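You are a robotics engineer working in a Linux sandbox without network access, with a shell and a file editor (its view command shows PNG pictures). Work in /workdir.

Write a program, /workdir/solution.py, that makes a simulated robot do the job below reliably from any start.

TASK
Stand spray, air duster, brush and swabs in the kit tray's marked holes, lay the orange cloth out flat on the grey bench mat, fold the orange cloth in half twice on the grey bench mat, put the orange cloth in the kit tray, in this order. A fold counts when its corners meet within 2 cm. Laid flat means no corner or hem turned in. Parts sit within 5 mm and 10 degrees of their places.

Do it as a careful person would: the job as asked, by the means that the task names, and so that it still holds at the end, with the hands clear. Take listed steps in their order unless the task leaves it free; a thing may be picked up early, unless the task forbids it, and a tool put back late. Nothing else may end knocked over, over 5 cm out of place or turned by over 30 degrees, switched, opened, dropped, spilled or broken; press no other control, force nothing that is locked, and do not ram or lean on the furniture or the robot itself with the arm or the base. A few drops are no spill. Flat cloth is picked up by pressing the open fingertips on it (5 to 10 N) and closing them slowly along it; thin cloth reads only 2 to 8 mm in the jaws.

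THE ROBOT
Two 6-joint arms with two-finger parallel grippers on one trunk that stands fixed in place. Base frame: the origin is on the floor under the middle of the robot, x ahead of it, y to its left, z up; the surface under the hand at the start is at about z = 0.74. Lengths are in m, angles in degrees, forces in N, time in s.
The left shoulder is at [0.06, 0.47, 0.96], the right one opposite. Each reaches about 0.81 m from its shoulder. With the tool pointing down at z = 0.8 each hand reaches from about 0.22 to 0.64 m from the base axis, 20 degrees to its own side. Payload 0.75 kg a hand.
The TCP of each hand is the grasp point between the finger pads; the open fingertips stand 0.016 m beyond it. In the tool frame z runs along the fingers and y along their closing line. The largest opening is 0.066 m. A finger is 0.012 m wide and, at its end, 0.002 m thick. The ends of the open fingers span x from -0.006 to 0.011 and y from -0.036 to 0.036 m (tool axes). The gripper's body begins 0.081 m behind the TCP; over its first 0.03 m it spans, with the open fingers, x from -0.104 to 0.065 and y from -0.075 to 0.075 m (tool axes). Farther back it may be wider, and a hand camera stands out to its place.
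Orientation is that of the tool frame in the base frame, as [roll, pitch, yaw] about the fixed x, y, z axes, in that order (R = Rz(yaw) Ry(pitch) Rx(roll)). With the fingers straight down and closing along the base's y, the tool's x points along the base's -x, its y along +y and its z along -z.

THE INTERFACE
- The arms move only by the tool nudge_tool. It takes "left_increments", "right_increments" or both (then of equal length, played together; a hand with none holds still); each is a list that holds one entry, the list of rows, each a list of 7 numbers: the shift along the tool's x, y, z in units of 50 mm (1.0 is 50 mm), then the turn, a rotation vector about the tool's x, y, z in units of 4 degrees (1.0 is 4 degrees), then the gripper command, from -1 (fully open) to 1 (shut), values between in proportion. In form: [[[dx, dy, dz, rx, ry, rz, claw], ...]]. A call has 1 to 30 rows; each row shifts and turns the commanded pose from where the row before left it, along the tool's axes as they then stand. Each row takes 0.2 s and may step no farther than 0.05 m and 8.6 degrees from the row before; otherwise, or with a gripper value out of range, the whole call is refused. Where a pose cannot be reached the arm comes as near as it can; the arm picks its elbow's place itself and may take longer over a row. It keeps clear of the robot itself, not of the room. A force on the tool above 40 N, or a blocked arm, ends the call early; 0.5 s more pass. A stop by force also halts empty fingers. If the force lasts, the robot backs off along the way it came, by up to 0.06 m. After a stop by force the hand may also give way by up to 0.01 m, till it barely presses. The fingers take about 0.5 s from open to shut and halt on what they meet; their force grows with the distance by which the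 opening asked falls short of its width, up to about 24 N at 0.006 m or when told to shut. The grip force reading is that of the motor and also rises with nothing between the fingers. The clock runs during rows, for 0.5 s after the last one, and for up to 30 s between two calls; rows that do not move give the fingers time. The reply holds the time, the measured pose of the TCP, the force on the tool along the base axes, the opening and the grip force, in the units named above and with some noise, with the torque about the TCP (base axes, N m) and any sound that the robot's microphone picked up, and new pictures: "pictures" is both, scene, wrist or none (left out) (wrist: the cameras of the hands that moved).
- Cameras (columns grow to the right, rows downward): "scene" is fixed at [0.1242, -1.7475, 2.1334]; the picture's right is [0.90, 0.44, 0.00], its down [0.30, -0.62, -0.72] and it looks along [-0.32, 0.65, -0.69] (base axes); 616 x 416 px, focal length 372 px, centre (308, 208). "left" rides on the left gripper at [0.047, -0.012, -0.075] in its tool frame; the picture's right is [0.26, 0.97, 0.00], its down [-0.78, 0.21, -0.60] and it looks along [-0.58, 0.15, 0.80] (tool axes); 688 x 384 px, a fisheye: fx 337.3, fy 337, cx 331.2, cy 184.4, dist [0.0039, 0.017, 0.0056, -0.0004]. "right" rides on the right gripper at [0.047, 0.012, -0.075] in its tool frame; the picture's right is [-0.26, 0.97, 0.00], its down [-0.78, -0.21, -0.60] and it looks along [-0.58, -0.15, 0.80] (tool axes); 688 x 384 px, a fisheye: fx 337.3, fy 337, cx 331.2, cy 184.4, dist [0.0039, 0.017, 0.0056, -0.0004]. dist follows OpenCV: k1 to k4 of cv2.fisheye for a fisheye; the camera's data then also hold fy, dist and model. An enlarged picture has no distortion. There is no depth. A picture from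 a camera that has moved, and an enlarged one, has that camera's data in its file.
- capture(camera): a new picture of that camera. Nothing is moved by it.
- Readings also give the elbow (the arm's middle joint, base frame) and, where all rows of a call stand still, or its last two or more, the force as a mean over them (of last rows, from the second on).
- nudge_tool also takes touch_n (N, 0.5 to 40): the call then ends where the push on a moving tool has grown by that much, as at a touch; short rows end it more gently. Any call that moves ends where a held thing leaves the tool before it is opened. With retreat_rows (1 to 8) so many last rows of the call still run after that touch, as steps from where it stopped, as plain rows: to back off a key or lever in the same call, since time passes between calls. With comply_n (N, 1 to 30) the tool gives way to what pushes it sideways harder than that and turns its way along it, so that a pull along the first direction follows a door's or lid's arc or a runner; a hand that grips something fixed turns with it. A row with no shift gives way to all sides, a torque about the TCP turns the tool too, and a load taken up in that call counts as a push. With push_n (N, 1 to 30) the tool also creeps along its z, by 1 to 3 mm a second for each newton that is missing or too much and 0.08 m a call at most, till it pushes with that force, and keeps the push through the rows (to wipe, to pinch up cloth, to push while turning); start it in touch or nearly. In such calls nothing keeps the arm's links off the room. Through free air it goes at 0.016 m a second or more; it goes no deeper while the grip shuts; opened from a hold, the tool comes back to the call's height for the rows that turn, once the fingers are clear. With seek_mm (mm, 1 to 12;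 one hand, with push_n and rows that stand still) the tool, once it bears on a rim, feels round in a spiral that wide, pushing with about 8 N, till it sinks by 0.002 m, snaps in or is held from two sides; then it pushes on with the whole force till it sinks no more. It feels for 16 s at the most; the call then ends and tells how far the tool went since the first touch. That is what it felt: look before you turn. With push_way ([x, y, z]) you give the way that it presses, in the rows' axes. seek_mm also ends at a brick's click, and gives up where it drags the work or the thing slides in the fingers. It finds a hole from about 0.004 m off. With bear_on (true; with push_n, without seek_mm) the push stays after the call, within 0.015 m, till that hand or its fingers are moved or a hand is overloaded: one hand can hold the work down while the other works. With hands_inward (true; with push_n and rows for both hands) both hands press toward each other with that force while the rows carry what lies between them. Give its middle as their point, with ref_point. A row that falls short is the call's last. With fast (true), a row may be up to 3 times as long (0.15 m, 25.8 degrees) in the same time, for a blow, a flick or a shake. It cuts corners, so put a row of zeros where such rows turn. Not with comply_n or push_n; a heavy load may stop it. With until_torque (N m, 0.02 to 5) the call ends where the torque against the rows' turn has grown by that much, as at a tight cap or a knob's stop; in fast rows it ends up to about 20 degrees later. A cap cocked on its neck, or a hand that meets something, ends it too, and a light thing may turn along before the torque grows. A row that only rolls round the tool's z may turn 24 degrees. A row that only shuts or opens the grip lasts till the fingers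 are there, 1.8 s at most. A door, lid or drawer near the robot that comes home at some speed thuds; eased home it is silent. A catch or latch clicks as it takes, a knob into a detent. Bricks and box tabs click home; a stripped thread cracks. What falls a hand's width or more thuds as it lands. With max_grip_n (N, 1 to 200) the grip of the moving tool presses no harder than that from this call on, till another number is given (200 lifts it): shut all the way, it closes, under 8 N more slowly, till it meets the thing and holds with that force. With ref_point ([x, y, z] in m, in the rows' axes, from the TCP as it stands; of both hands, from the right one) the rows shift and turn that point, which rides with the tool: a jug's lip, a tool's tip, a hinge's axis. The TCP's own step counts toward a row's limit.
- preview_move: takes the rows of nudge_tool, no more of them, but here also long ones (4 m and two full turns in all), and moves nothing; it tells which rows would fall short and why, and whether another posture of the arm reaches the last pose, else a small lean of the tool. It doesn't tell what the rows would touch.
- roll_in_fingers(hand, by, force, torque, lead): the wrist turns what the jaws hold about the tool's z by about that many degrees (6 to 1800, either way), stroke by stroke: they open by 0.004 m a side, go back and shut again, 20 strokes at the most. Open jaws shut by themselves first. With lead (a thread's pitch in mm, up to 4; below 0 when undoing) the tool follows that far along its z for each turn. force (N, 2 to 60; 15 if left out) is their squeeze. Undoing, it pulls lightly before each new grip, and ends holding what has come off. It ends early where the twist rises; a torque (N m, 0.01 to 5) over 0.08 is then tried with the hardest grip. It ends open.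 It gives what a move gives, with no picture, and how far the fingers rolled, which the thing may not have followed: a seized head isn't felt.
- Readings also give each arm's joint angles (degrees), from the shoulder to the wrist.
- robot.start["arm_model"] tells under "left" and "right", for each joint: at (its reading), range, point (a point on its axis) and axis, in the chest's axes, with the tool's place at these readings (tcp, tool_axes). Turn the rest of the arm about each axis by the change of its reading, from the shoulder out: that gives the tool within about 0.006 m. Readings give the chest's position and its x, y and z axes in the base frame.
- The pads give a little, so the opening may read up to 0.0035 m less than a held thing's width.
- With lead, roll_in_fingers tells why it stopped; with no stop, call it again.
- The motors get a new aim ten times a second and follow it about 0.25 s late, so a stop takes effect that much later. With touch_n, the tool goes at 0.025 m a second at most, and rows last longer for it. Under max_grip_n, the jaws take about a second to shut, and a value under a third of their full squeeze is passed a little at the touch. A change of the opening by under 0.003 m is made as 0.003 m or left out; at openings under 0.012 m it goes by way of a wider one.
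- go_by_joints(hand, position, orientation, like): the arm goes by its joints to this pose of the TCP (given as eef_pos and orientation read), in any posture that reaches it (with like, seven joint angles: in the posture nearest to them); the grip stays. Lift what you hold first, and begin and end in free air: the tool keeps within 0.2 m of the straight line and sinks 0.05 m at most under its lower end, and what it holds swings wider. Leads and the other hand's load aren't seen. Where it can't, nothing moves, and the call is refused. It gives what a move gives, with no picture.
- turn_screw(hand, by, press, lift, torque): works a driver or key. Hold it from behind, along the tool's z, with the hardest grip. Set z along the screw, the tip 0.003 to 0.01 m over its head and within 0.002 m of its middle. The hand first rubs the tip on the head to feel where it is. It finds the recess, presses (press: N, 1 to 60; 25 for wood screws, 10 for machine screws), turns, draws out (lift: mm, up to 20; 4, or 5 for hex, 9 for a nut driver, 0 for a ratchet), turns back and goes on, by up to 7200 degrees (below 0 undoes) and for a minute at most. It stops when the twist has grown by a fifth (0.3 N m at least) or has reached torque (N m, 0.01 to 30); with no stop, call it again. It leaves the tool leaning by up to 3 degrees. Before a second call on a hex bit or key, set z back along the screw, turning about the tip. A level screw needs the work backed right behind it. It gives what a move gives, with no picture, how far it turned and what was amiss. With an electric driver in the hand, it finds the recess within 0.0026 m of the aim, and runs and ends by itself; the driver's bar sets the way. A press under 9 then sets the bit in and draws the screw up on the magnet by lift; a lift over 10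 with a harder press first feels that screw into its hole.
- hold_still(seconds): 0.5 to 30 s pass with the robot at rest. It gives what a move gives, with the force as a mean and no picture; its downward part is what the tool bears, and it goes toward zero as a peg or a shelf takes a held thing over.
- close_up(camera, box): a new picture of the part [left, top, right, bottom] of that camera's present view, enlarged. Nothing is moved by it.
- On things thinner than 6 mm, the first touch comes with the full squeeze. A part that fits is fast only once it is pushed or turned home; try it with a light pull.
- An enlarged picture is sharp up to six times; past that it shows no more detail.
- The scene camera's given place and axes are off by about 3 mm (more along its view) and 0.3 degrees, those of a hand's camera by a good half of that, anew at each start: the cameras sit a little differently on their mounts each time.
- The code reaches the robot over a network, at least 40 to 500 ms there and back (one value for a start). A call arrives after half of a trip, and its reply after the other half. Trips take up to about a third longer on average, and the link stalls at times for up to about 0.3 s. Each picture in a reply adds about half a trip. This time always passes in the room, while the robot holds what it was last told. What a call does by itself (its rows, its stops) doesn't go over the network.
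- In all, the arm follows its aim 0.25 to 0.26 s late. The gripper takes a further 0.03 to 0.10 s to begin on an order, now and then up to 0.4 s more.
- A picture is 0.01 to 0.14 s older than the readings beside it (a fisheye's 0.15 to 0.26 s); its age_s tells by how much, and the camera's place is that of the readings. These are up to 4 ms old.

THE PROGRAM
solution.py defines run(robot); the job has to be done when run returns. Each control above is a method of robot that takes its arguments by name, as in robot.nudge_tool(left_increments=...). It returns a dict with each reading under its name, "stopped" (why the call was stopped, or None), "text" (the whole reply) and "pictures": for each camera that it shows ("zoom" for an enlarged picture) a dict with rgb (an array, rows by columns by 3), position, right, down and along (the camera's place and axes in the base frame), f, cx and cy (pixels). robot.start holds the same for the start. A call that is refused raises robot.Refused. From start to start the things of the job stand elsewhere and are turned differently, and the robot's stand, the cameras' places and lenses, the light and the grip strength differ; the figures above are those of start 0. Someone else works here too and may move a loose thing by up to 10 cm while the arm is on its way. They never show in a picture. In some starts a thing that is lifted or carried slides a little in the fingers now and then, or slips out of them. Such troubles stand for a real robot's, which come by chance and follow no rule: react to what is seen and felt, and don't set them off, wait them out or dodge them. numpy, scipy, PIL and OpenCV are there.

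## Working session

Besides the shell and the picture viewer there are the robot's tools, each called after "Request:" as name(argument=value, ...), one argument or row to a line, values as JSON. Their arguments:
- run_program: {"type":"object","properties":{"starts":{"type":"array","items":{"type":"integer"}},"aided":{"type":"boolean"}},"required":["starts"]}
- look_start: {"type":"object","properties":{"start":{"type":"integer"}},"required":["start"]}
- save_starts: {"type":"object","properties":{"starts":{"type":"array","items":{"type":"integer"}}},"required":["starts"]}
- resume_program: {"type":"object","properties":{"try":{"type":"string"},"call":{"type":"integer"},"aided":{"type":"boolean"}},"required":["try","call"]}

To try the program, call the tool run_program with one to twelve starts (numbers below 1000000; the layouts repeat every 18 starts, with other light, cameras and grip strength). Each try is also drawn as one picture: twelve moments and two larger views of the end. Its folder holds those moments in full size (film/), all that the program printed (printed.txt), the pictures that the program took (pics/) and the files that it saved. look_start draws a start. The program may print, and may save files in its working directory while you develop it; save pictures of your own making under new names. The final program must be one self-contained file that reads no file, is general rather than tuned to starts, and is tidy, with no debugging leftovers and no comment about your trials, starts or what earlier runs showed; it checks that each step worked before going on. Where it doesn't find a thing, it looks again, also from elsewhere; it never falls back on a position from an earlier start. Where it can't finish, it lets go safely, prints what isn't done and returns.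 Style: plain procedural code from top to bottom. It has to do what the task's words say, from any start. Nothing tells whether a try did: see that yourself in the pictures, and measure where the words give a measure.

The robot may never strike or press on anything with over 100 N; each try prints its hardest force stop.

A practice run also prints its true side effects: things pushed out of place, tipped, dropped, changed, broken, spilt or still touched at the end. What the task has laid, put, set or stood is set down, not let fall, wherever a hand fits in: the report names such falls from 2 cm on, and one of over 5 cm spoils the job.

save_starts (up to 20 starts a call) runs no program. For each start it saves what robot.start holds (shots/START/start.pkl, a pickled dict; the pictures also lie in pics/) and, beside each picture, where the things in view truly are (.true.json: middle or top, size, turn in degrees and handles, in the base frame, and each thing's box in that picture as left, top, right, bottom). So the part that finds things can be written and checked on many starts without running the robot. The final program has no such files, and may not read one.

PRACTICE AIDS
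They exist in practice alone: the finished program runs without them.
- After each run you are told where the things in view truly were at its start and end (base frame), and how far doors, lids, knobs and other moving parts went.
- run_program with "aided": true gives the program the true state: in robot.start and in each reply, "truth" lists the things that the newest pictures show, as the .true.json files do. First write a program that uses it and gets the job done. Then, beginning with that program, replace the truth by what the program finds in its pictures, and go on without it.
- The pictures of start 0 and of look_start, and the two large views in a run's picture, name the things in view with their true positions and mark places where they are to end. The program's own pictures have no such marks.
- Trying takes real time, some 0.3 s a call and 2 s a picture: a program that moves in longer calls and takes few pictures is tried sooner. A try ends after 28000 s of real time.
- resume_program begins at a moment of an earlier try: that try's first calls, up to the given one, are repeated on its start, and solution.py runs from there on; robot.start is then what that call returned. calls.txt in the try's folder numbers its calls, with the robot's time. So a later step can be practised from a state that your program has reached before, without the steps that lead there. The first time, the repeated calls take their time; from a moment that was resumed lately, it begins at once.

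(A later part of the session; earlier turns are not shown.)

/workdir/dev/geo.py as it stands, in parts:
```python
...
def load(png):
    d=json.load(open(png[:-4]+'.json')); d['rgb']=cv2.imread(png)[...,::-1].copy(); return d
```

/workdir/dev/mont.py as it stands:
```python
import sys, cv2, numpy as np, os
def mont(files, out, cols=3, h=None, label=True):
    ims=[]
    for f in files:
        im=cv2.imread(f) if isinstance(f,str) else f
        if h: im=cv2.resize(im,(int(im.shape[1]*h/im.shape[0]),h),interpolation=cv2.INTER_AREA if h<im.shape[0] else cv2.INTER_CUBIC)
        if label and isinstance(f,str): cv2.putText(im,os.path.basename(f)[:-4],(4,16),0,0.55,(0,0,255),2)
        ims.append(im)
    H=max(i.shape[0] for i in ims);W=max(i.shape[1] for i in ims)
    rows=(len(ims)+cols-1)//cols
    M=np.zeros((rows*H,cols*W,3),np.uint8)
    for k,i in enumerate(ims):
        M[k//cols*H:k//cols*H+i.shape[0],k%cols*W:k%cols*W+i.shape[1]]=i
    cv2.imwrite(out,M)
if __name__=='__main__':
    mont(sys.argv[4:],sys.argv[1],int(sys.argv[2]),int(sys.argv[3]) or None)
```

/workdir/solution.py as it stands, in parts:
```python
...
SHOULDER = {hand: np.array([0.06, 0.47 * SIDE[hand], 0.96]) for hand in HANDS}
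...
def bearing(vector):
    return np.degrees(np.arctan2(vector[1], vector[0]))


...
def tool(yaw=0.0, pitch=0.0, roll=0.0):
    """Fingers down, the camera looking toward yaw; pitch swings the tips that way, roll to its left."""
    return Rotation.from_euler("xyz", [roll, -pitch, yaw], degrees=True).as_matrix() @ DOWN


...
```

```bash
cd /workdir; cat dev/src/p50_items.py; cat dev/devtools.py dev/e5.py dev/build.py
```

```text
# ---------------------------------------------------------------- standing the items in the tray

PAD = np.array([0.003, 0.0, 0.0])
BACK_OFF = 0.085
STOCK_LOOKS = [(0.34, 0.16, 1.05, 0, 5, 0), (0.40, 0.32, 1.02, -55, 8, 0)]


def take_stock(views):
    """Notes where the cloth and the loose items are."""
    map_heap(views)
    for name in ITEMS.keys() - world.filled:
        place = find_item(name, views)
        world.places.pop(name, None)
        if place is not None:
            world.places[name] = place
        log("stock", name, place)  #DEV


def look_round(places):
    views = []
    for place in places:
        goals = {hand: mirrored(hand, *place) for hand in HANDS}
        move({hand: [(at_height(pose(hand)[0], max(pose(hand)[0][2], 0.93)), pose(hand)[1]), goals[hand]]
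              for hand in HANDS}, 0.045, rest=1)
        views += [look(hand) for hand in HANDS]
    return views


def search_items():
    """Looks round until every item that is still to be placed has been found."""
    views = []
    for places in (STOCK_LOOKS, SURVEY[1:5], SECOND_SURVEY):
        views += look_round(places)
        take_stock(views)
        if len(world.places) == len(ITEMS):
            return


def hole_point(name, z=RACK_TOP):
    return to_base(world.tray, (HOLE_X, HOLES[name][0], z))


def jaw_gap(name):
    return min(2 * max(ITEMS[name].radius, ITEMS[name].cap) + 0.024, OPEN)


def backed_off(goal, distance=BACK_OFF):
    return goal[0] - distance * unit(goal[1][:, 2] - UP), goal[1]


def in_tool(goal, place):
    return goal[1].T @ (place[0] - goal[0]), goal[1].T @ place[1]


def held_place(hand):
    position, axes = pose(hand)
    foot, axis = world.held[hand]
    return position + axes @ foot, axes @ axis


def upright_pose(hold, foot, yaw):
    """The tool's pose that has a held item upright with its foot at a point."""
    axis = tool(yaw) @ hold[1]
    axes = turn(unit(np.cross(axis, UP)) * np.arccos(np.clip(axis[2], -1, 1))) @ tool(yaw)
    return foot - axes @ hold[0], axes


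def merit(hand, name, goal, lift=0.0):
    """How good a pose at an item is, for room round the hand and for reach; below 0 it won't do."""
    poses = [goal, backed_off(goal), (goal[0] + UP * max(lift, 0.02), goal[1])]
    reach = min(ease(hand, *each) for each in poses)
    if reach < 1.5 or abs(tool_angles(hand, goal[1])[0] + 45 * SIDE[hand]) > 170:
        return -1.0
    cloud = swept(hand_points(jaw_gap(name)), between(hand, goal, poses[1], np.linspace(0, 1, 6)))
    gap = min(room(cloud, name, cloth=False).min(), cloth_distance(cloud).min() + 0.006, cloud[..., 2].min() - TABLE + 0.006)
    return -1.0 if gap < 0.004 else min(gap / 0.018, 1) + 0.5 * min(reach / 10, 1)


def grips(hand, name):
    """Poses at which a hand can grip an item, with their merits, the best first."""
    foot, axis = world.places[name]
    point = foot + axis * ITEMS[name].grip
    if axis[2] > 0.7:
        options = [(tool(yaw, pitch), abs(pitch - 27) / 60) for pitch in (18, 27, 36, 45, 54)
                   for yaw in range(-180, 180, 15)]
    else:
        point = at_height(foot + axis * 0.05, max(point[2], TABLE + 0.0195))
        options = [(tool(bearing(way * axis), -way * pitch), 0.2 - 0.2 * way + (30 - pitch) / 60)
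                   for way in (1, -1) for pitch in (30, 20)]
    rated = []
    for axes, cost in options:
        goal = point - axes @ PAD, axes
        value = merit(hand, name, goal)
        if value > 0:
            rated.append((value - cost, goal))
    return sorted(rated, key=lambda option: -option[0])


def best_yaw(hand, name, hold, foot, yaws, lift=0.0):
    """The merit of the best yaw for setting a held item down at a point, and that yaw."""
    return max((merit(hand, name, upright_pose(hold, foot, yaw), lift) - 0.001 * rank, yaw) for rank, yaw in enumerate(yaws))


def hole_yaw(name, hold):
    return best_yaw("right", name, hold, hole_point(name, TRAY_FLOOR), (75, 60, 90, 45, 105, 30, 15, 0), 0.06)


def grip_for_hole(name):
    """The right hand's best grip with which the item can go straight into its hole, or None."""
    fits = {}
    for _, goal in grips("right", name) if world.places[name][1][2] > 0.7 else ():
        pitch = round(tool_angles("right", goal[1])[1])
        if pitch not in fits:
            fits[pitch] = pitch <= 45 and hole_yaw(name, in_tool(goal, world.places[name]))[0] > 0
        if fits[pitch]:
            return goal
    return None


def free_spot(hand, name, hold):
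    """A place on the mat to stand a held item where the right hand can take it, and the yaw for it."""
    spots = to_base(world.mat, level_grid(0.03 - np.array(MAT_HALF), np.subtract(MAT_HALF, 0.03), TABLE, 0.02)).reshape(-1, 3)
    gaps = np.minimum(room(spots + UP * 0.01, name), room(spots + UP * 0.08, name)) - ITEMS[name].radius
    far = np.maximum(*(norm((spots - SHOULDER[each])[:, :2]) for each in (hand, "right")))
    order = np.argsort(np.maximum(far, 0.55) - 2 * np.minimum(gaps, 0.04) + 0.02 * norm(spots - pose(hand)[0]))
    known = world.places[name]
    try:
        for spot in spots[order][gaps[order] > 0.015][:40]:
            outward = bearing(spot - SHOULDER[hand])
            value, yaw = best_yaw(hand, name, hold, spot, [outward + swing for swing in (0, 25, -25, 50, -50, 180)], 0.06)
            world.places[name] = spot, UP
            if value > 0 and grip_for_hole(name):
                return spot, yaw
        return None
    finally:
        world.places[name] = known


def holds_item(hand, name):
    item = ITEMS[name]
    return 2 * min(item.radius, item.cap) - 0.006 < opening(hand) < 2 * max(item.radius, item.cap) + 0.004


def pick_item(hand, name, goal):
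    """Grips an item, aiming anew just before. Returns whether it is held."""
    place = world.places[name]
    world.jaws[hand] = jaw_gap(name)
    if travel(hand, backed_off(goal)):
        return False
    for stage in (backed_off(goal), backed_off(goal, 0.04)):
        if move({hand: [(stage[0] + world.places[name][0] - place[0], stage[1])]}, 0.02, rest=1):
            return False
        view = look(hand, NEAR)
        seen, count = fit_item(name, world.places[name], [view], STANDING if place[1][2] > 0.7 else LYING, (0.005, 0.002))
        log("aim", name, count, likeness(name, seen, [view]), (seen[0] - world.places[name][0]) * 1000)  #DEV
        if count < 12 or norm(seen[0] - place[0]) > 0.01:
            return False
        world.places[name] = seen
    goal = goal[0] + seen[0] - place[0], goal[1]
    if move({hand: [goal]}, 0.012):
        return False
    settle({hand: goal}, 0.0015)
    set_jaws({hand: 2 * ITEMS[name].radius - 0.008}, rows=5)
    set_jaws({hand: 0.0})
    log("gripped", name, opening(hand), world.reply[hand + "_grip_force"], (pose(hand)[0] - goal[0]) * 1000)  #DEV
    if not holds_item(hand, name):
        return False
    foot, axis = in_tool(pose(hand), seen)
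    world.held[hand] = foot * [1, 0, 1], unit(axis * [1, 0, 1])
    return True


def let_go(hand, name):
    """Opens the jaws round an item and draws back from it."""
    world.held.pop(hand, None)
    world.jaws[hand] = opening(hand)
    set_jaws({hand: jaw_gap(name)}, rows=3)
    rise(hand, backed_off(pose(hand)), 0.02)


def carry(hand, name, goal):
    """Lifts the held item and takes it to a pose. Returns whether it is still held."""
    position, axes = pose(hand)
    points = np.vstack([hand_points(opening(hand)), item_points(name, world.held[hand])])
    lifted = position + UP * (0.025 if held_place(hand)[1][2] > 0.7 else 0.09), axes
    if held_place(hand)[0][2] < TABLE + 0.03 and move({hand: [lifted]}, 0.015):
        return holds_item(hand, name) and carry(hand, name, goal)
    return not travel(hand, goal, points, name, 0.03) and holds_item(hand, name)


def check_hold(hand, name):
    """Looks at how the item sits in the fingers now. Returns the picture, or None if it isn't seen."""
    move({hand: [true_pose(hand, *world.command[hand])]})
    view = look(hand, NEAR)
    place, count = fit_item(name, held_place(hand), [view], LOOSE)
    log("hold", name, count, (in_tool(pose(hand), place)[0] - world.held[hand][0]) * 1000, np.degrees(in_tool(pose(hand), place)[1] - world.held[hand][1]))  #DEV
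    if count < 10:
        return None
    world.held[hand] = in_tool(pose(hand), place)
    outline = project(view, item_points(name, place))
    cv2.fillConvexPoly(view.clear, cv2.convexHull(np.round(outline).astype(np.int32)), 0)
    return view


def lower_item(hand, foot, yaw):
    """Brings the held item's foot down on what is at a point. Returns how far above it it came to rest."""
    goal = upright_pose(world.held[hand], foot + 0.004 * UP, yaw)
    move({hand: [goal]}, 0.01)
    settle({hand: goal}, 0.0015, 3)
    press(hand, 3, [0.0] * 5)
    return held_place(hand)[0][2] - foot[2]


def stand_on_mat(hand, name):
    """Sets the held item down where the right hand can take it."""
    found = free_spot(hand, name, world.held[hand])
    if found is None:
        raise Failed("there is no free place on the mat for the " + name)
    spot, yaw = found
    log("spot", spot, yaw)  #DEV
    if not carry(hand, name, upright_pose(world.held[hand], spot + 0.025 * UP, yaw)):
        return False
    check_hold(hand, name)
    left = lower_item(hand, spot, yaw)
    log("stood", left)  #DEV
    world.places[name] = at_height(held_place(hand)[0], TABLE), UP
    let_go(hand, name)
    return True


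def refit_tray(view):
    """Corrects the tray's frame from one picture. Returns whether the rack is seen where expected."""
    before = world.tray
    for reach, tolerance in ((14, 4), (6, 1.5), (4, 1)):
        view.marks = []
        mark_rack(view, reach)
        if not view.marks:
            break
        adjust([view], tolerance, slice(37, 39), 2)
    else:
        misses = mark_errors(view)[0]
        log("tray", (abs(misses) < 1.5).sum(), len(misses), (world.tray - before) * 1000)  #DEV
        if (abs(misses) < 1.5).sum() >= 10:
            return True
    world.tray = before
    return False


def stand_in_hole(name):
    """Puts the item that the right hand holds into its hole. Returns whether it went in."""
    hand = "right"
    yaw = hole_yaw(name, world.held[hand])[1]
    for attempt in range(3):
        goal = upright_pose(world.held[hand], hole_point(name) + 0.025 * UP, yaw)
        if not carry(hand, name, goal):
            return False
        settle({hand: goal}, 0.002, 2)
        view = check_hold(hand, name)
        if view is None or not refit_tray(view):
            log("not seen")  #DEV
        goal = upright_pose(world.held[hand], hole_point(name) + 0.004 * UP, yaw)
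        move({hand: [goal]}, 0.008)
        settle({hand: goal}, 0.0006, 7)
        log("over hole", (held_place(hand)[0] - hole_point(name)) * 1000)  #DEV
        press(hand, 3, [0.0] * 5)
        log("pressed", (held_place(hand)[0] - hole_point(name)) * 1000, force(hand))  #DEV
        if held_place(hand)[0][2] > RACK_TOP - 0.005:
            press(hand, 8, [0.0] * 5, seek_mm=5)
            log("sought", (held_place(hand)[0] - hole_point(name)) * 1000, force(hand))  #DEV
        if held_place(hand)[0][2] < RACK_TOP - 0.005:
            for newtons in (4, 8):
                if held_place(hand)[0][2] > TRAY_FLOOR + 0.003:
                    press(hand, newtons, [0.0] * 10)
                    log("home", (held_place(hand)[0] - hole_point(name)) * 1000, force(hand))  #DEV
            world.places[name] = hole_point(name, TRAY_FLOOR), UP
            let_go(hand, name)
            return True
        rise(hand, (pose(hand)[0] + 0.02 * UP, pose(hand)[1]))
    return False


def stand_item(name):
    for _ in range(10):
        if name not in world.places:
            search_items()
        if name not in world.places:
            raise Failed("the " + name + " was not found")
        hand, goal = "right", grip_for_hole(name)
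        direct = goal is not None
        if not direct:
            options = sorted(((value, each, grip) for each in HANDS for value, grip in grips(each, name)[:8]), key=lambda option: -option[0])
            if not options:
                raise Failed("no hand can get at the " + name)
            _, hand, goal = options[0]
        log("plan", name, hand, direct, tool_angles(hand, goal[1]))  #DEV
        if pose(OTHER[hand])[0][1] * SIDE[OTHER[hand]] < 0.28:
            park(OTHER[hand])
        if pick_item(hand, name, goal):
            if direct and stand_in_hole(name):
                world.filled.add(name)
                return
            if not direct and stand_on_mat(hand, name):
                continue
        let_go(hand, name)
        search_items()
    raise Failed("the " + name + " could not be stood in its hole")



# ================================================================ DEV TOOLS
import os, pickle, time
np.set_printoptions(suppress=True, linewidth=200, precision=4)
DEV = Bag(log=None, truth={}, calls=0, scene=None, looks=[], start=None)


def log(*items):
    if DEV.log is None:
        DEV.log = open('log.txt', 'w')
    now = getattr(world, 'reply', {}).get('time_s', 0)
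    print('[%d %.0f]' % (DEV.calls, now), *[np.round(x, 4).tolist() if isinstance(x, np.ndarray) else round(float(x), 4) if isinstance(x, (float, np.floating)) else x for x in items], file=DEV.log, flush=True)


class Spy:
    def __init__(self, robot):
        self.inner, self.start, self.Refused = robot, robot.start, robot.Refused
        self.note(robot.start)
        if 'truth' in robot.start and 'kit tray' not in DEV.truth:
            self.note(robot.capture(camera='scene'))
        DEV.start = int(os.getcwd().rsplit('start', 1)[1].split('_')[0]) if 'start' in os.getcwd() else -1
        DEV.scene = robot.start.get('pictures', {}).get('scene')
        if DEV.scene is None:
            DEV.scene = robot.capture(camera='scene')['pictures']['scene']

    def note(self, reply):
        for thing in reply.get('truth', []):
            DEV.truth['basin' if thing['name'] == 'kit tray' and 'top' in thing else thing['name']] = thing

    def __getattr__(self, name):
        def call(**kw):
            reply = getattr(self.inner, name)(**kw)
            DEV.calls += 1
            self.note(reply)
            if reply.get('stopped'):
                log('STOP', reply['stopped'])
            if name in ('nudge_tool', 'go_by_joints'):
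                extra = [l for l in reply['text'].split('\n') if not l.startswith(('left_', 'right_', 'time_s', 'chest', 'stopped', 'truth')) and 'joints allow' not in l]
                if extra: log('TEXT', ' | '.join(extra)[:400])
            if name == 'close_up':
                picture = reply['pictures']['zoom']
                state = {k: getattr(world, k, None) for k in ('error', 'mat', 'tray', 'filled', 'cast', 'places', 'held')}
                os.makedirs('looks', exist_ok=True)
                with open('looks/%04d_%s.pkl' % (DEV.calls, kw['camera']), 'wb') as f:
                    pickle.dump(dict(camera=kw['camera'], picture={k: v for k, v in picture.items() if k != 'rgb'},
                                     png=cv2.imencode('.png', np.asarray(picture['rgb'])[..., ::-1], [cv2.IMWRITE_PNG_COMPRESSION, 1])[1],
                                     reply={k: v for k, v in world.reply.items() if k not in ('pictures', 'text', 'truth')},
                                     state=state, truth=dict(DEV.truth), tag=getattr(DEV, 'tag', '')), f)
            return reply
        return call


def gauge():
    if not hasattr(DEV, 'gauge') or getattr(DEV, 'offline', False):
        DEV.gauge = (world.tray[0], world.tray[1], world.mat[2]), at_height(DEV.truth['kit tray']['centre'], 0) - [0, 0.0012, 0]
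    return DEV.gauge


def mine(points):
    """True base-frame points in my calibrated frame."""
    return to_base(gauge()[0], np.asarray(points, float) - gauge()[1])


def theirs(points):
    return to_frame(gauge()[0], points) + gauge()[1]


def film(centre=(0.42, 0.0, 0.88), half=0.28, tag=''):
    s = DEV.scene
    d = np.array(centre) - s['position']; z = d @ s['along']
    u, v = s['cx'] + s['f'] * (d @ s['right']) / z, s['cy'] + s['f'] * (d @ s['down']) / z
    w = s['f'] * half / z
    DEV.tag = tag
    world.robot.close_up(camera='scene', box=[float(max(0, u - w * 1.48)), float(max(0, v - w)), float(min(616, u + w * 1.48)), float(min(416, v + w))])
    DEV.tag = ''
    t = DEV.truth.get('orange cloth')
    if t and world.tray is not None:
        log(tag, 'cloth', np.round(mine(t['own_corners']), 3), t['lies_open'], t['top_z'])


def cached_calibration():
    name = '/workdir/dev/cache/%d.pkl' % DEV.start
    if os.path.exists(name):
        world.error, world.mat, world.tray, world.cast = pickle.load(open(name, 'rb'))
        return None
    views = calibrate()
    log('calibrated', world.debug, world.mat, world.tray)
    pickle.dump((world.error, world.mat, world.tray, world.cast), open('cal.pkl', 'wb'))
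    return views
def run(robot):
    begin(Spy(robot))
    views = cached_calibration()
    try:
        take_stock(views) if views else search_items()
        for name in ITEMS:
            stand_item(name)
        park(*HANDS)
    except Failed as e:
        print('FAILED', e)
import sys, glob, os
# build.py out [final] extra_files...
out=sys.argv[1]; final='final' in sys.argv
extra=[a for a in sys.argv[2:] if a!='final']
txt=''.join(open(f).read() for f in sorted(glob.glob('/workdir/dev/src/p*.py')))
if final:
    txt=''.join(l for l in txt.splitlines(True) if '#DEV' not in l).rstrip()+'\n'
else:
    txt+=open('/workdir/dev/devtools.py').read()
txt+=''.join('\n'+open(f).read() for f in extra)
compile(txt,out,'exec')
open(out,'w').write(txt)
```

```bash
cd /workdir; python3 - <<'E'
import re
p='dev/src/p50_items.py'
s=open(p).read()
s=s.replace("""        options = [(tool(yaw, pitch), abs(pitch - 27) / 60) for pitch in (18, 27, 36, 45, 54)
                   for yaw in range(-180, 180, 15)]""","""        outward = bearing(point - SHOULDER[hand])
        options = [(tool(outward + swing, pitch), abs(pitch - 27) / 60 + abs(swing) / 300)
                   for pitch in (18, 27, 36, 45, 54) for swing in range(-180, 180, 15)]""")
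open(p,'w').write(s)
E
cat dev/an14.py; timeout 500 python3 dev/an14.py; python3 dev/build.py solution.py dev/e5.py
```

```text
from off import *
from geo import truth
import time
lib.log = lambda *a: None
for s in (1, 2, 3, 4, 5, 7, 8, 9, 10, 11, 12, 13):
    V = survey_views('006_start%d' % s); world.places = {}; world.filled = set()
    take_stock(V); line = []; t = time.time()
    for name in ITEMS:
        g = grip_for_hole(name)
        if g is not None:
            line.append('R%s h%s' % (tool_angles('right', g[1])[:2].round(), hole_yaw(name, in_tool(g, world.places[name]))[1]))
        else:
            o = grips('left', name)
            if not o: line.append('NONE'); continue
            v, g = o[0]
            f = free_spot('left', name, in_tool(g, world.places[name]))
            line.append('L%.1f%s->%s' % (v, tool_angles('left', g[1])[:2].round(), f and (f[0][:2].round(2).tolist(), round(f[1]))))
        world.places[name] = hole_point(name, TRAY_FLOOR), UP
    print(s, '%.0fs' % (time.time() - t), ' | '.join(line))
1 1s R[98. 36.] h75 | R[119.  45.] h75 | L1.4[-73.  27.]->([0.25, 0.01], -117) | L1.5[-37.  27.]->([0.25, 0.01], -117)
2 1s R[87. 27.] h75 | R[60. 27.] h75 | R[116.  27.] h75 | L1.4[-65.  27.]->([0.29, 0.02], -37)
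3 1s R[131.  27.] h75 | R[104.  36.] h75 | L1.2[-125.   27.]->([0.29, 0.03], -88) | L1.5[-19.  27.]->([0.29, 0.03], -88)
4 1s R[115.  27.] h75 | L1.5[-26.  27.]->([0.28, 0.03], -89) | R[85. 36.] h75 | R[62. 36.] h75
5 1s L1.3[-108.   27.]->([0.25, -0.0], -118) | L1.4[-75.  27.]->([0.25, -0.02], -118) | R[52. 45.] h75 | L1.4[-68.  27.]->([0.25, 0.02], -117)
7 1s L1.0[-178.   27.]->([0.28, 0.03], -64) | L1.4[-81.  27.]->([0.28, 0.03], -64) | R[68. 27.] h75 | L1.4[-55.  27.]->([0.32, 0.01], -36)
8 1s R[131.  27.] h75 | L1.4[-69.  27.]->([0.25, 0.04], -116) | R[66. 27.] h75 | L1.4[-91.  27.]->([0.25, 0.04], -116)
9 1s L1.4[-80.  27.]->([0.32, 0.01], -36) | R[43. 45.] h75 | R[69. 27.] h75 | L1.3[-17.  36.]->([0.32, 0.01], -11)
10 1s L1.3[-110.   27.]->([0.25, 0.03], -117) | L1.4[-41.  27.]->([0.25, 0.01], -117) | R[135.  45.] h75 | L1.4[-32.  18.]->([0.25, 0.03], -117)
11 1s L1.2[-97.  27.]->([0.31, -0.01], -38) | L1.4[-79.  27.]->([0.31, -0.01], -63) | L1.1[-170.   27.]->([0.27, 0.03], -115) | L1.4[-16.  18.]->([0.29, 0.01], -64)
12 1s R[58. 36.] h75 | L1.5[-32.  27.]->([0.25, 0.03], -117) | L1.4[-84.  27.]->([0.29, 0.01], -39) | R[64. 27.] h75
13 1s L1.3[-103.   27.]->([0.28, 0.03], -89) | L1.5[-21.  27.]->([0.28, 0.03], -89) | L1.4[-80.  27.]->([0.28, 0.03], -89) | R[120.  45.] h75
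```

Request:
run_program(
  starts=[1,2,3,4],
  aided=true,
)

```text
start 1: the program ran to its end; ended at 185 s after 109 calls; force stops 0; side effects: none; picture: runs/010_start1/film.png
truly, at the start (base frame, m): screen spray bottle middle [0.314, 0.157, 0.795], turned 107.0 degrees; air duster can middle [0.245, 0.18, 0.802], turned -127.0 degrees; keyboard brush middle [0.448, 0.263, 0.788], turned -86.0 degrees; swab tube middle [0.531, 0.11, 0.783], turned 111.0 degrees; orange cloth middle [0.376, -0.032, 0.763], its own corners [[0.288, 0.024, 0.752], [0.365, -0.059, 0.742], [0.334, -0.094, 0.794], [0.448, 0.08, 0.743]], 27% lying open; grey bench mat top [0.484, -0.048, 0.74], turned -90.0 degrees; kit tray top [0.315, -0.29, 0.744], turned -90.0 degrees; kit tray middle [0.355, -0.29, 0.757], turned -90.0 degrees
truly, at the end (base frame, m): screen spray bottle middle [0.461, -0.212, 0.799], turned 80.0 degrees; air duster can middle [0.359, -0.217, 0.772], turned 115.0 degrees; keyboard brush middle [0.448, 0.263, 0.788], turned -86.0 degrees; swab tube middle [0.531, 0.11, 0.783], turned 111.0 degrees; orange cloth middle [0.376, -0.032, 0.763], its own corners [[0.288, 0.024, 0.752], [0.365, -0.059, 0.742], [0.334, -0.094, 0.794], [0.448, 0.08, 0.743]], 27% lying open; grey bench mat top [0.484, -0.048, 0.74], turned -90.0 degrees; kit tray top [0.306, -0.294, 0.744], turned -89.0 degrees; kit tray middle [0.346, -0.293, 0.757], turned -89.0 degrees; key cap middle [0.395, -0.527, 0.757], turned -90.0 degrees; key cap middle [0.435, -0.527, 0.757], turned -90.0 degrees; key cap middle [0.355, -0.527, 0.757], turned -90.0 degrees; key cap middle [0.315, -0.527, 0.757], turned -90.0 degrees; key cap middle [0.395, -0.565,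 0.757], turned -90.0 degrees; key cap middle [0.435, -0.565, 0.757], turned 180.0 degrees; key cap middle [0.355, -0.565, 0.757], turned 0.0 degrees; white drying board middle [0.355, -0.565, 0.749], turned -90.0 degrees
FAILED no hand can get at the air duster

start 2: the program ran to its end; ended at 409 s after 278 calls; force stops 0; side effects: none; picture: runs/010_start2/film.png
truly, at the start (base frame, m): screen spray bottle middle [0.261, 0.141, 0.795], turned -70.0 degrees; air duster can middle [0.38, 0.087, 0.802], turned -111.0 degrees; keyboard brush middle [0.254, 0.094, 0.788], turned -100.0 degrees; swab tube middle [0.447, 0.199, 0.783], turned 81.0 degrees; orange cloth middle [0.44, -0.045, 0.759], its own corners [[0.348, -0.002, 0.768], [0.431, -0.07, 0.743], [0.466, -0.198, 0.763], [0.496, 0.08, 0.743]], 35% lying open; grey bench mat top [0.484, -0.098, 0.74], turned -90.0 degrees; kit tray top [0.315, -0.34, 0.744], turned -90.0 degrees; kit tray middle [0.355, -0.34, 0.757], turned -90.0 degrees
truly, at the end (base frame, m): screen spray bottle middle [0.462, -0.264, 0.799], turned -80.0 degrees; air duster can middle [0.475, -0.304, 0.836], turned -94.0 degrees; keyboard brush middle [0.254, 0.094, 0.788], turned -100.0 degrees; swab tube middle [0.447, 0.199, 0.783], turned 81.0 degrees; orange cloth middle [0.44, -0.045, 0.759], its own corners [[0.348, -0.002, 0.768], [0.431, -0.07, 0.743], [0.466, -0.198, 0.763], [0.496, 0.08, 0.743]], 35% lying open; grey bench mat top [0.484, -0.098, 0.74], turned -90.0 degrees; kit tray top [0.304, -0.342, 0.744], turned -90.0 degrees; kit tray middle [0.344, -0.342, 0.757], turned -90.0 degrees; key cap middle [0.395, -0.577, 0.757], turned -90.0 degrees; key cap middle [0.435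, -0.577, 0.757], turned -90.0 degrees; key cap middle [0.435, -0.615, 0.757], turned 180.0 degrees; white drying board middle [0.355, -0.615, 0.749], turned -90.0 degrees; key cap middle [0.435, -0.653, 0.757], turned -90.0 degrees
FAILED the air duster could not be stood in its hole

start 3: the program ran to its end; ended at 419 s after 242 calls; force stops 0; side effects: none; picture: runs/010_start3/film.png
truly, at the start (base frame, m): screen spray bottle middle [0.25, 0.086, 0.795], turned -34.0 degrees; air duster can middle [0.247, 0.177, 0.802], turned -113.0 degrees; keyboard brush middle [0.245, 0.243, 0.788], turned -92.0 degrees; swab tube middle [0.631, 0.269, 0.783], turned -39.0 degrees; orange cloth middle [0.429, 0.0, 0.76], its own corners [[0.332, 0.03, 0.766], [0.433, -0.022, 0.743], [0.466, -0.143, 0.743], [0.5, 0.121, 0.743]], 32% lying open; grey bench mat top [0.534, -0.048, 0.74], turned -90.0 degrees; kit tray top [0.365, -0.29, 0.744], turned -90.0 degrees; kit tray middle [0.405, -0.29, 0.757], turned -90.0 degrees; key cap middle [0.365, -0.527, 0.757], turned -90.0 degrees; key cap middle [0.405, -0.527, 0.757], turned -90.0 degrees; key cap middle [0.325, -0.527, 0.757], turned 0.0 degrees; key cap middle [0.445, -0.527, 0.757], turned -90.0 degrees
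truly, at the end (base frame, m): screen spray bottle middle [0.522, -0.212, 0.799], turned -93.0 degrees; air duster can middle [0.278, -0.289, 0.763], turned 177.0 degrees; keyboard brush middle [0.484, -0.347, 0.783], turned 163.0 degrees; swab tube middle [0.522, -0.368, 0.787], turned -101.0 degrees; orange cloth middle [0.429, 0.0, 0.76], its own corners [[0.332, 0.03, 0.766], [0.433, -0.022, 0.743], [0.466, -0.143, 0.743], [0.5, 0.121, 0.743]], 32% lying open; grey bench mat top [0.534, -0.048, 0.74], turned -90.0 degrees; kit tray top [0.366, -0.289, 0.744], turned -90.0 degrees; kit tray middle [0.406, -0.289, 0.757], turned -90.0 degrees; key cap middle [0.325, -0.527, 0.757], turned 0.0 degrees; key cap middle [0.365, -0.527, 0.757], turned -90.0 degrees; key cap middle [0.405, -0.527, 0.757], turned -90.0 degrees; key cap middle [0.445, -0.527, 0.757], turned -90.0 degrees; key cap middle [0.325, -0.565, 0.757], turned -90.0 degrees; key cap middle [0.365, -0.565, 0.757], turned -90.0 degrees; key cap middle [0.405, -0.565, 0.757], turned 0.0 degrees; key cap middle [0.485, -0.527, 0.757], turned -90.0 degrees

start 4: the program ran to its end; ended at 218 s after 133 calls; force stops 0; side effects: none; picture: runs/010_start4/film.png
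truly, at the start (base frame, m): screen spray bottle middle [0.259, 0.098, 0.795], turned 136.0 degrees; air duster can middle [0.602, 0.207, 0.802], turned -110.0 degrees; keyboard brush middle [0.29, 0.163, 0.788], turned -58.0 degrees; swab tube middle [0.378, 0.142, 0.783], turned -144.0 degrees; orange cloth middle [0.449, -0.031, 0.759], its own corners [[0.348, 0.009, 0.767], [0.433, -0.053, 0.743], [0.527, -0.183, 0.748], [0.535, 0.1, 0.745]], 38% lying open; grey bench mat top [0.484, -0.048, 0.74], turned -90.0 degrees; kit tray top [0.315, -0.29, 0.744], turned -90.0 degrees; kit tray middle [0.355, -0.29, 0.757], turned -90.0 degrees
truly, at the end (base frame, m): screen spray bottle middle [0.47, -0.215, 0.799], turned 101.0 degrees; air duster can middle [0.362, -0.241, 0.763], turned 130.0 degrees; keyboard brush middle [0.29, 0.163, 0.788], turned -58.0 degrees; swab tube middle [0.378, 0.142, 0.783], turned -144.0 degrees; orange cloth middle [0.449, -0.031, 0.759], its own corners [[0.348, 0.009, 0.767], [0.433, -0.053, 0.743], [0.527, -0.183, 0.748], [0.535, 0.1, 0.745]], 38% lying open; grey bench mat top [0.484, -0.048, 0.74], turned -90.0 degrees; kit tray top [0.313, -0.293, 0.744], turned -90.0 degrees; kit tray middle [0.353, -0.293, 0.757], turned -90.0 degrees; key cap middle [0.395, -0.527, 0.757], turned -90.0 degrees; key cap middle [0.435, -0.527, 0.757], turned -90.0 degrees; key cap middle [0.355, -0.527, 0.757], turned -90.0 degrees; key cap middle [0.395, -0.565, 0.757], turned -90.0 degrees; key cap middle [0.435, -0.565, 0.757], turned 180.0 degrees; white drying board middle [0.355, -0.565, 0.749], turned -90.0 degrees; key cap middle [0.395, -0.603, 0.757], turned 0.0 degrees; key cap middle [0.435, -0.603, 0.757], turned -90.0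 degrees
FAILED no hand can get at the air duster
```

```bash
cd /workdir; for s in 1 3 4; do echo == $s; grep -v stock runs/010_start$s/log.txt | cut -c1-260 | head -70; done
```

```text
== 1
[6 5] plan spray right True [97.9759, 45.0, -0.0]
[9 11] aim spray 26 1.0 [0.164, -0.2398, 0.0146]
[11 12] aim spray 23 1.0 [0.0227, -0.283, 0.0241]
[18 20] gripped spray 0.0295 32.8 [-0.3527, -2.0748, -4.3755]
[24 28] hold spray 16 [0.8031, 0.3583, -0.0666] [-0.9656, 0.5542, 0.9862]
[24 28] tray 17 18 [-1.3082, -2.2477, 0.0]
[32 36] over hole [-0.312, 1.1402, 3.6945]
[33 38] pressed [1.3061, 0.4248, -2.692] [-1.75, -0.52, 0.34]
[34 38] TEXT the right tool went since the first touch: [-0.0044, -0.0012, -0.0004]
[34 56] sought [0.1964, -0.8612, -30.6291] [-1.1, 0.86, 8.2]
[37 60] plan air duster right True [119.2151, 45.0, 0.0]
[40 65] aim air duster 39 1.0 [0.9089, -1.48, -0.0012]
[42 67] aim air duster 39 1.0 [0.1133, 0.4109, -0.9322]
[49 74] gripped air duster 0.037 32.9 [-0.9102, -1.6905, -4.5402]
[55 83] hold air duster 22 [-0.8841, -2.5895, 0.5267] [1.4588, 3.0524, -1.2583]
[55 83] not seen
[63 91] over hole [-1.6869, 0.1635, 3.4359]
[64 93] pressed [0.8402, 0.7167, 3.923] [0.81, 0.17, -1.6]
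[65 93] TEXT the right tool went since the first touch: [-0.0021, -0.0011, -0.0022]
[65 110] sought [4.4579, -0.0342, -2.3528] [0.23, -0.66, 8.22]
[71 116] hold air duster 16 [-2.3074, 1.0358, 3.4885] [4.5483, -0.4893, -3.7515]
[71 116] not seen
[79 124] over hole [0.1676, -1.5193, 2.9708]
[80 125] pressed [2.622, -0.7421, 3.731] [2.12, 0.69, -1.66]
[81 125] TEXT the right tool went since the first touch: [0.0001, 0.0101, -0.0008]
[81 138] sought [5.8536, 10.5939, -2.5531] [-0.02, -1.52, 8.1]
[88 144] hold air duster 20 [3.302, 1.8303, -9.6579] [-8.0584, -2.4174, 7.1068]
[88 144] not seen
[96 152] over hole [2.1228, 1.0712, 5.9597]
[97 154] pressed [6.9289, 0.8398, 7.6934] [0.46, 0.05, -1.27]
[98 154] TEXT the right tool went since the first touch: [-0.0029, -0.0028, -0.0013]
[98 172] sought [8.3658, -1.5578, -1.2265] [-0.19, 0.84, 8.18]
== 3
[6 5] plan spray right True [130.8478, 27.0, 0.0]
[9 10] aim spray 32 1.0 [0.3447, -0.3521, 0.0252]
[11 12] aim spray 31 1.0 [0.1583, 0.3187, 0.0325]
[15 18] gripped spray 0.0298 22.1 [0.1933, 2.5721, -0.6071]
[20 25] hold spray 19 [0.5325, 0.4332, 4.6326] [-2.2409, -2.3726, 1.2725]
[20 25] tray 12 15 [-1.0027, -1.3824, 0.0]
[28 32] over hole [-0.6965, 0.6254, 4.8509]
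[29 34] pressed [3.6432, 2.1524, 3.8268] [-1.65, -0.56, -0.58]
[30 34] TEXT the right tool went since the first touch: [0.0031, 0.0059, -0.0022]
[30 52] sought [11.9449, 10.3638, -6.2932] [-1.75, -0.04, 8.25]
[31 54] home [11.7196, 10.5376, -6.3024] [-2.57, -1.75, 4.8]
[32 57] home [12.0578, 10.7368, -6.2973] [-4.02, -2.97, 8.07]
[35 61] plan air duster right True [118.7809, 45.0, 0.0]
[38 65] aim air duster 40 1.0 [2.1738, -0.8658, 2.7057]
[40 67] aim air duster 39 1.0 [-0.1919, 0.2131, -0.7579]
[47 75] gripped air duster 0.0369 22.3 [-0.1221, 0.0927, -1.199]
[53 85] hold air duster 3 [-0.0146, -0.889, 0.0509] [-0.0361, -1.1145, 0.0503]
[53 85] not seen
[61 93] over hole [-0.5083, -0.036, 1.9433]
[62 94] pressed [1.7699, 0.2118, 2.4343] [2.1, -0.02, -1.45]
[63 94] TEXT the right tool went since the first touch: [-0.0042, -0.0107, -0.0092]
[63 112] sought [-0.7565, -9.934, -19.1365] [-0.35, -2.5, 7.84]
[64 115] home [-0.9025, -11.1916, -19.8589] [1.5, -0.98, 4.23]
[65 118] home [-0.7856, -11.4204, -20.2755] [-2.24, -2.79, 8.23]
[68 122] plan brush left False [-125.3032, 27.0, 0.0]
[71 126] aim brush 32 1.0 [-0.8529, -0.1282, 0.0262]
[73 128] aim brush 30 1.0 [0.3763, 0.2342, 0.402]
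[77 133] gripped brush 0.0167 23.3 [-1.2925, 0.4335, -1.6025]
[77 133] spot [0.2476, 0.0303, 0.74] -116.8909
[81 138] hold brush 15 [-0.0147, -0.9077, -2.0518] [0.1137, 0.2759, -0.0569]
[86 144] stood 0.0031
[89 149] plan brush right True [129.6768, 27.0, 0.0]
[93 157] aim brush 37 1.0 [-0.3565, -2.0641, 0.0402]
[95 159] aim brush 36 0.9458 [0.7669, -1.0284, 1.7767]
[102 167] gripped brush 0.0167 23.2 [-0.3002, 0.213, -1.5289]
[108 176] hold brush 0 [-0.0, 0.0, 0.0] [0.0, -0.0, 0.0]
[108 176] not seen
[116 184] over hole [1.7622, 0.6135, 3.0329]
[117 186] pressed [5.1551, 0.4325, 2.9693] [1.49, 0.5, 0.12]
[118 186] TEXT the right tool went since the first touch: [-0.0032, -0.0119, -0.0055]
[118 203] sought [2.9312, -11.3006, -4.9118] [-0.46, 0.7, 8.84]
[125 209] hold brush 9 [-8.0659, 2.1828, 1.6914] [2.5916, -5.1973, -0.9764]
[125 209] not seen
[133 217] over hole [1.2018, 0.2097, 3.0238]
[134 219] pressed [6.66, 0.9965, 4.0926] [1.41, 0.17, -0.75]
[135 219] TEXT the right tool went since the first touch: [0.0023, 0.003, -0.0049]
[135 237] sought [12.0438, 4.7088, -8.3232] [-0.41, -1.04, 8.68]
[136 239] home [11.9229, 5.9335, -8.2226] [-1.63, -2.64, 5.23]
[137 242] home [12.3742, 7.2912, -8.425] [-2.28, -2.92, 8.33]
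[140 246] plan swabs left False [-19.1136, 27.0, -0.0]
[143 250] aim swabs 24 1.0 [-0.6652, 0.3141, 0.0221]
[145 252] aim swabs 20 1.0 [0.188, -0.0412, 0.0319]
[152 260] gripped swabs 0.0236 20.9 [-0.8026, -0.0681, -2.9963]
[152 260] spot [0.2876, 0.0304, 0.74] -87.624
[156 267] hold swabs 15 [-5.4276, 3.4393, 18.0873] [-3.128, -1.7568, 1.7318]
[160 272] stood 0.0059
[163 276] plan swabs right True [65.1139, 27.0, -0.0]
[167 283] aim swabs 7 0.8375 [-0.2021, 7.8636, -0.0018]
[176 293] plan swabs right True [65.7267, 27.0, 0.0]
[179 298] aim swabs 24 1.0 [-0.0357, 0.1847, 0.0125]
[181 300] aim swabs 24 1.0 [0.2476, 0.1008, 0.0324]
[188 309] gripped swabs 0.0236 22.6 [0.4305, 0.455, -1.0081]
[194 318] hold swabs 29 [-1.3549, 1.4495, -5.9627] [2.9031, -0.6729, -1.3673]
[194 318] not seen
[202 325] over hole [-5.119, 2.4707, 0.825]
[203 327] pressed [-4.8221, 2.4409, 1.0285] [-0.77, 0.11, 3.69]
[204 327] TEXT the right tool went since the first touch: [0.0038, 0.0027, -0.0009]
[204 345] sought [2.305, 4.9651, 0.0367] [0.08, -0.39, 8.84]
[211 351] hold swabs 14 [-7.7622, -0.8965, -20.6855] [-1.389, 0.0124, 0.6313]
[211 351] not seen
== 4
[6 5] plan spray right True [115.2795, 27.0, 0.0]
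[9 10] aim spray 38 1.0 [0.6678, 0.3993, 0.0168]
[11 12] aim spray 39 1.0 [0.0511, -0.5276, 0.024]
[18 20] gripped spray 0.0298 31.3 [-1.9388, -0.9552, -3.7382]
[24 27] hold spray 20 [0.2488, -1.1644, 2.0645] [-2.5366, -0.0946, 1.4001]
[24 27] tray 13 15 [-0.7293, -1.4816, 0.0]
[32 35] over hole [-0.6911, -0.3767, 2.0168]
[33 36] pressed [1.4056, 0.4778, 1.0495] [1.6, 0.54, -0.14]
[34 36] TEXT the right tool went since the first touch: [-0.0002, 0.0016, -0.0003]
[34 55] sought [2.7495, 3.0559, -31.9858] [0.57, 1.5, 7.77]
[37 60] plan air duster left False [-26.0164, 27.0, 0.0]
[41 66] aim air duster 39 1.0 [-2.6169, 2.2389, 5.5562]
[43 67] aim air duster 39 0.8375 [0.2636, -0.0771, -0.7599]
[49 74] gripped air duster 0.0367 30.9 [0.0693, -0.7274, -0.598]
[49 74] spot [0.2955, 0.0077, 0.74] -38.0069
[53 81] hold air duster 28 [-0.2574, 1.3464, 1.152] [1.076, -0.0414, -0.5256]
[56 85] stood 0.0029
[59 89] plan air duster right True [63.469, 27.0, 0.0]
[63 95] aim air duster 36 1.0 [1.1973, -3.0176, 1.8223]
[65 97] aim air duster 37 1.0 [0.1498, 0.2808, 0.018]
[72 105] gripped air duster 0.0365 31.8 [0.4019, 1.1647, -0.9282]
[78 113] hold air duster 24 [0.1962, -0.5637, 5.8444] [1.9482, 0.0819, -0.936]
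[78 113] not seen
[86 120] over hole [-0.4709, -0.2865, 4.1553]
[87 122] pressed [2.3843, -1.2532, 2.268] [2.89, 0.78, -1.31]
[88 122] TEXT the right tool went since the first touch: [-0.0022, -0.0078, -0.0024]
[88 140] sought [3.5205, -7.4519, -1.4124] [-0.15, 0.17, 8.09]
[95 145] hold air duster 25 [-5.5005, -0.6885, 0.5416] [4.1144, 0.4869, -1.6892]
[95 145] not seen
[103 153] over hole [-0.9978, -1.2974, 0.7248]
[104 155] pressed [1.4548, 0.1007, 1.0572] [1.99, 0.49, -0.95]
[105 155] TEXT the right tool went since the first touch: [0.0, 0.0089, -0.0013]
[105 172] sought [3.1924, 9.3739, -0.7811] [-0.25, -0.63, 8.15]
[112 178] hold air duster 23 [4.6222, 1.2338, -5.3013] [-4.3769, -0.7469, 1.8103]
[112 178] tray 8 13 [-1.5908, -1.3169, 0.0]
[112 178] not seen
[120 186] over hole [0.9428, 1.7329, 2.8386]
[121 188] pressed [6.2299, 3.1803, 4.3351] [1.65, 0.35, -1.51]
[122 188] TEXT the right tool went since the first touch: [0.0014, 0.0077, -0.001]
[122 205] sought [10.7446, 11.3515, 0.7183] [-0.22, -0.32, 8.07]
```

View /workdir/runs/010_start1/film.png

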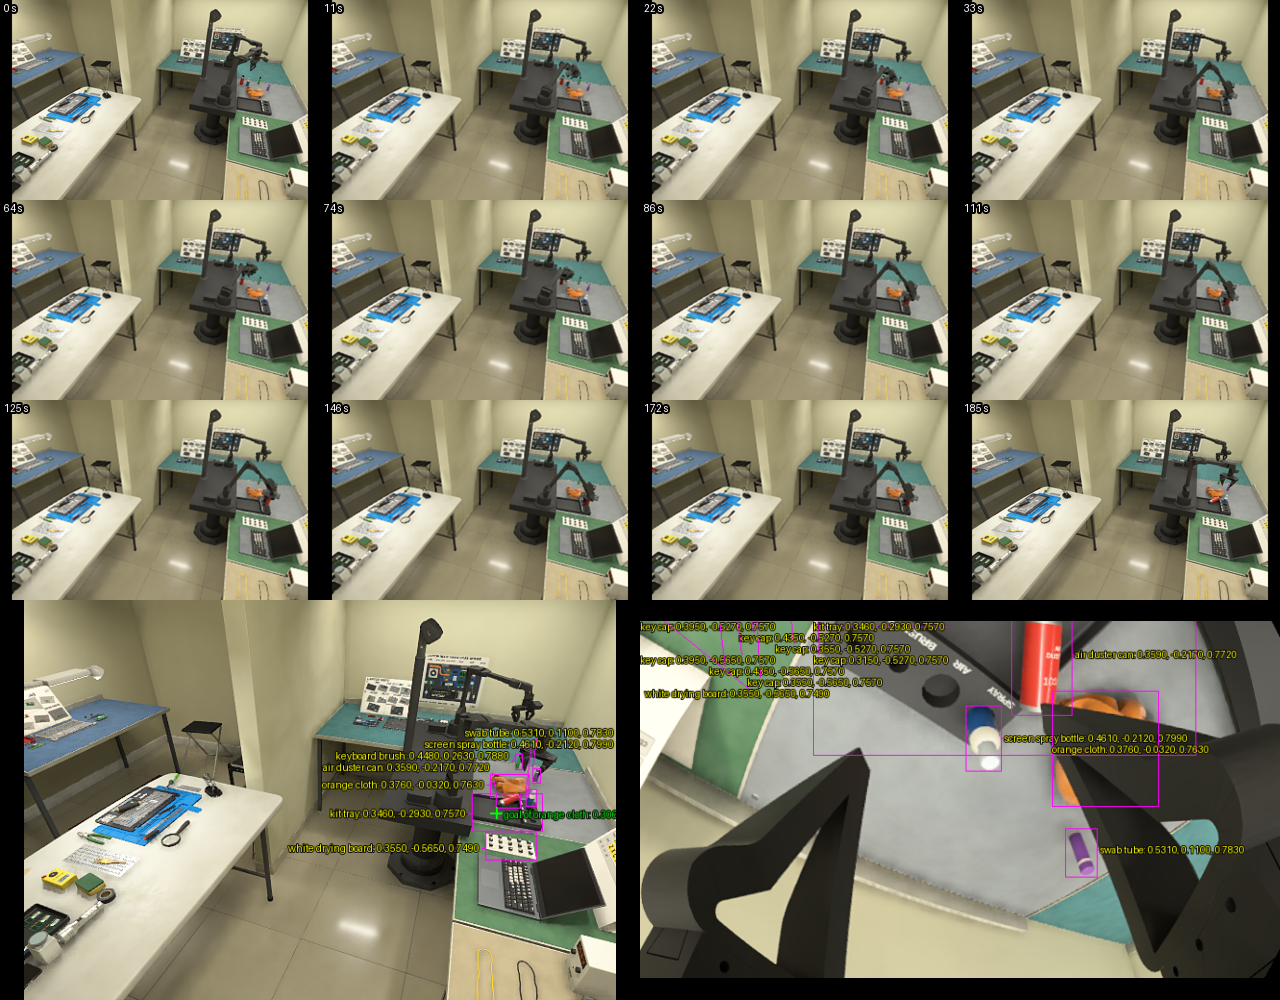

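```bash
cd /workdir; cat dev/off.py; ls runs/010_start1/looks runs/010_start3/looks | head -80; cat > dev/an15.py <<'E'
from off import *
import glob, pickle, sys
ims=[]
for run,calls in (('010_start1',(24,55,71)),('010_start3',(20,53,108,194)),('010_start4',(24,78))):
    for c in calls:
        f=glob.glob('/workdir/runs/%s/looks/%04d_*.pkl'%(run,c))[0]
        d=pickle.load(open(f,'rb'))
        ims.append(cv2.resize(cv2.imdecode(d['png'],1),(520,520)))
cv2.imwrite('/workdir/pics/m.png',np.vstack([np.hstack(ims[i:i+3]) for i in (0,3,6)]))
E
python3 dev/an15.py
```

```text
import os, sys, glob, pickle
os.system('cd /workdir && python3 dev/build.py dev/lib.py')
sys.path.insert(0, '/workdir/dev')
from lib import *
import lib
from mont import mont
DEV.offline = True
def raw(f):
    d = pickle.load(open(f, 'rb')); d['picture']['rgb'] = cv2.imdecode(d['png'], 1)[..., ::-1].copy(); return d
def load_view(f, state=None):
    d = raw(f)
    st = d['state']
    if state is not None: st = dict(st, error=state[0], mat=state[1], tray=state[2])
    if st.get('cast') is None: st.pop('cast', 0)
    for k, v in st.items(): setattr(world, k, v)
    world.reply = d['reply']; DEV.truth = d['truth']
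    v = make_view(d['camera'], d['picture']); v.name = os.path.basename(f)[:-4]; v.raw = d['picture']['rgb']; v.tag = d['tag']
    return v
def hand_looks(run):
    return [f for f in sorted(glob.glob('/workdir/runs/%s/looks/*.pkl' % run)) if 'scene' not in f]
def survey_views(run):
    st = pickle.load(open('/workdir/runs/%s/cal.pkl' % run, 'rb'))
    V = [load_view(f, st) for f in hand_looks(run)[:14]]
    world.cast = {hand: np.median([mat_colour(view) for view in V if view.hand == hand], 0) for hand in HANDS}
    return V
def bgr(v): return np.ascontiguousarray(v.raw[..., ::-1])
def dots(im, v, P, col=(0, 0, 255), r=1):
    for u in project(v, np.asarray(P).reshape(-1, 3)):
        if abs(u).max() < 5000: cv2.circle(im, (int(round(u[0] * 16)), int(round(u[1] * 16))), int(r * 16), col, -1, cv2.LINE_AA, 4)
TRUE = {'spray': 'screen spray bottle', 'air duster': 'air duster can', 'brush': 'keyboard brush', 'swabs': 'swab tube'}
runs/010_start1/looks:
0002_left.pkl
0003_right.pkl
0005_left.pkl
0006_right.pkl
0009_right.pkl
0011_right.pkl
0024_right.pkl
0040_right.pkl
0042_right.pkl
0055_right.pkl
0071_right.pkl
0088_right.pkl
0105_left.pkl
0106_right.pkl
0108_left.pkl
0109_right.pkl

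runs/010_start3/looks:
0002_left.pkl
0003_right.pkl
0005_left.pkl
0006_right.pkl
0009_right.pkl
0011_right.pkl
0020_right.pkl
0038_right.pkl
0040_right.pkl
0053_right.pkl
0071_left.pkl
0073_left.pkl
0081_left.pkl
0093_right.pkl
0095_right.pkl
0108_right.pkl
0125_right.pkl
0143_left.pkl
0145_left.pkl
0156_left.pkl
0167_right.pkl
0172_left.pkl
0173_right.pkl
0175_left.pkl
0176_right.pkl
0179_right.pkl
0181_right.pkl
0194_right.pkl
0211_right.pkl
0228_right.pkl
```

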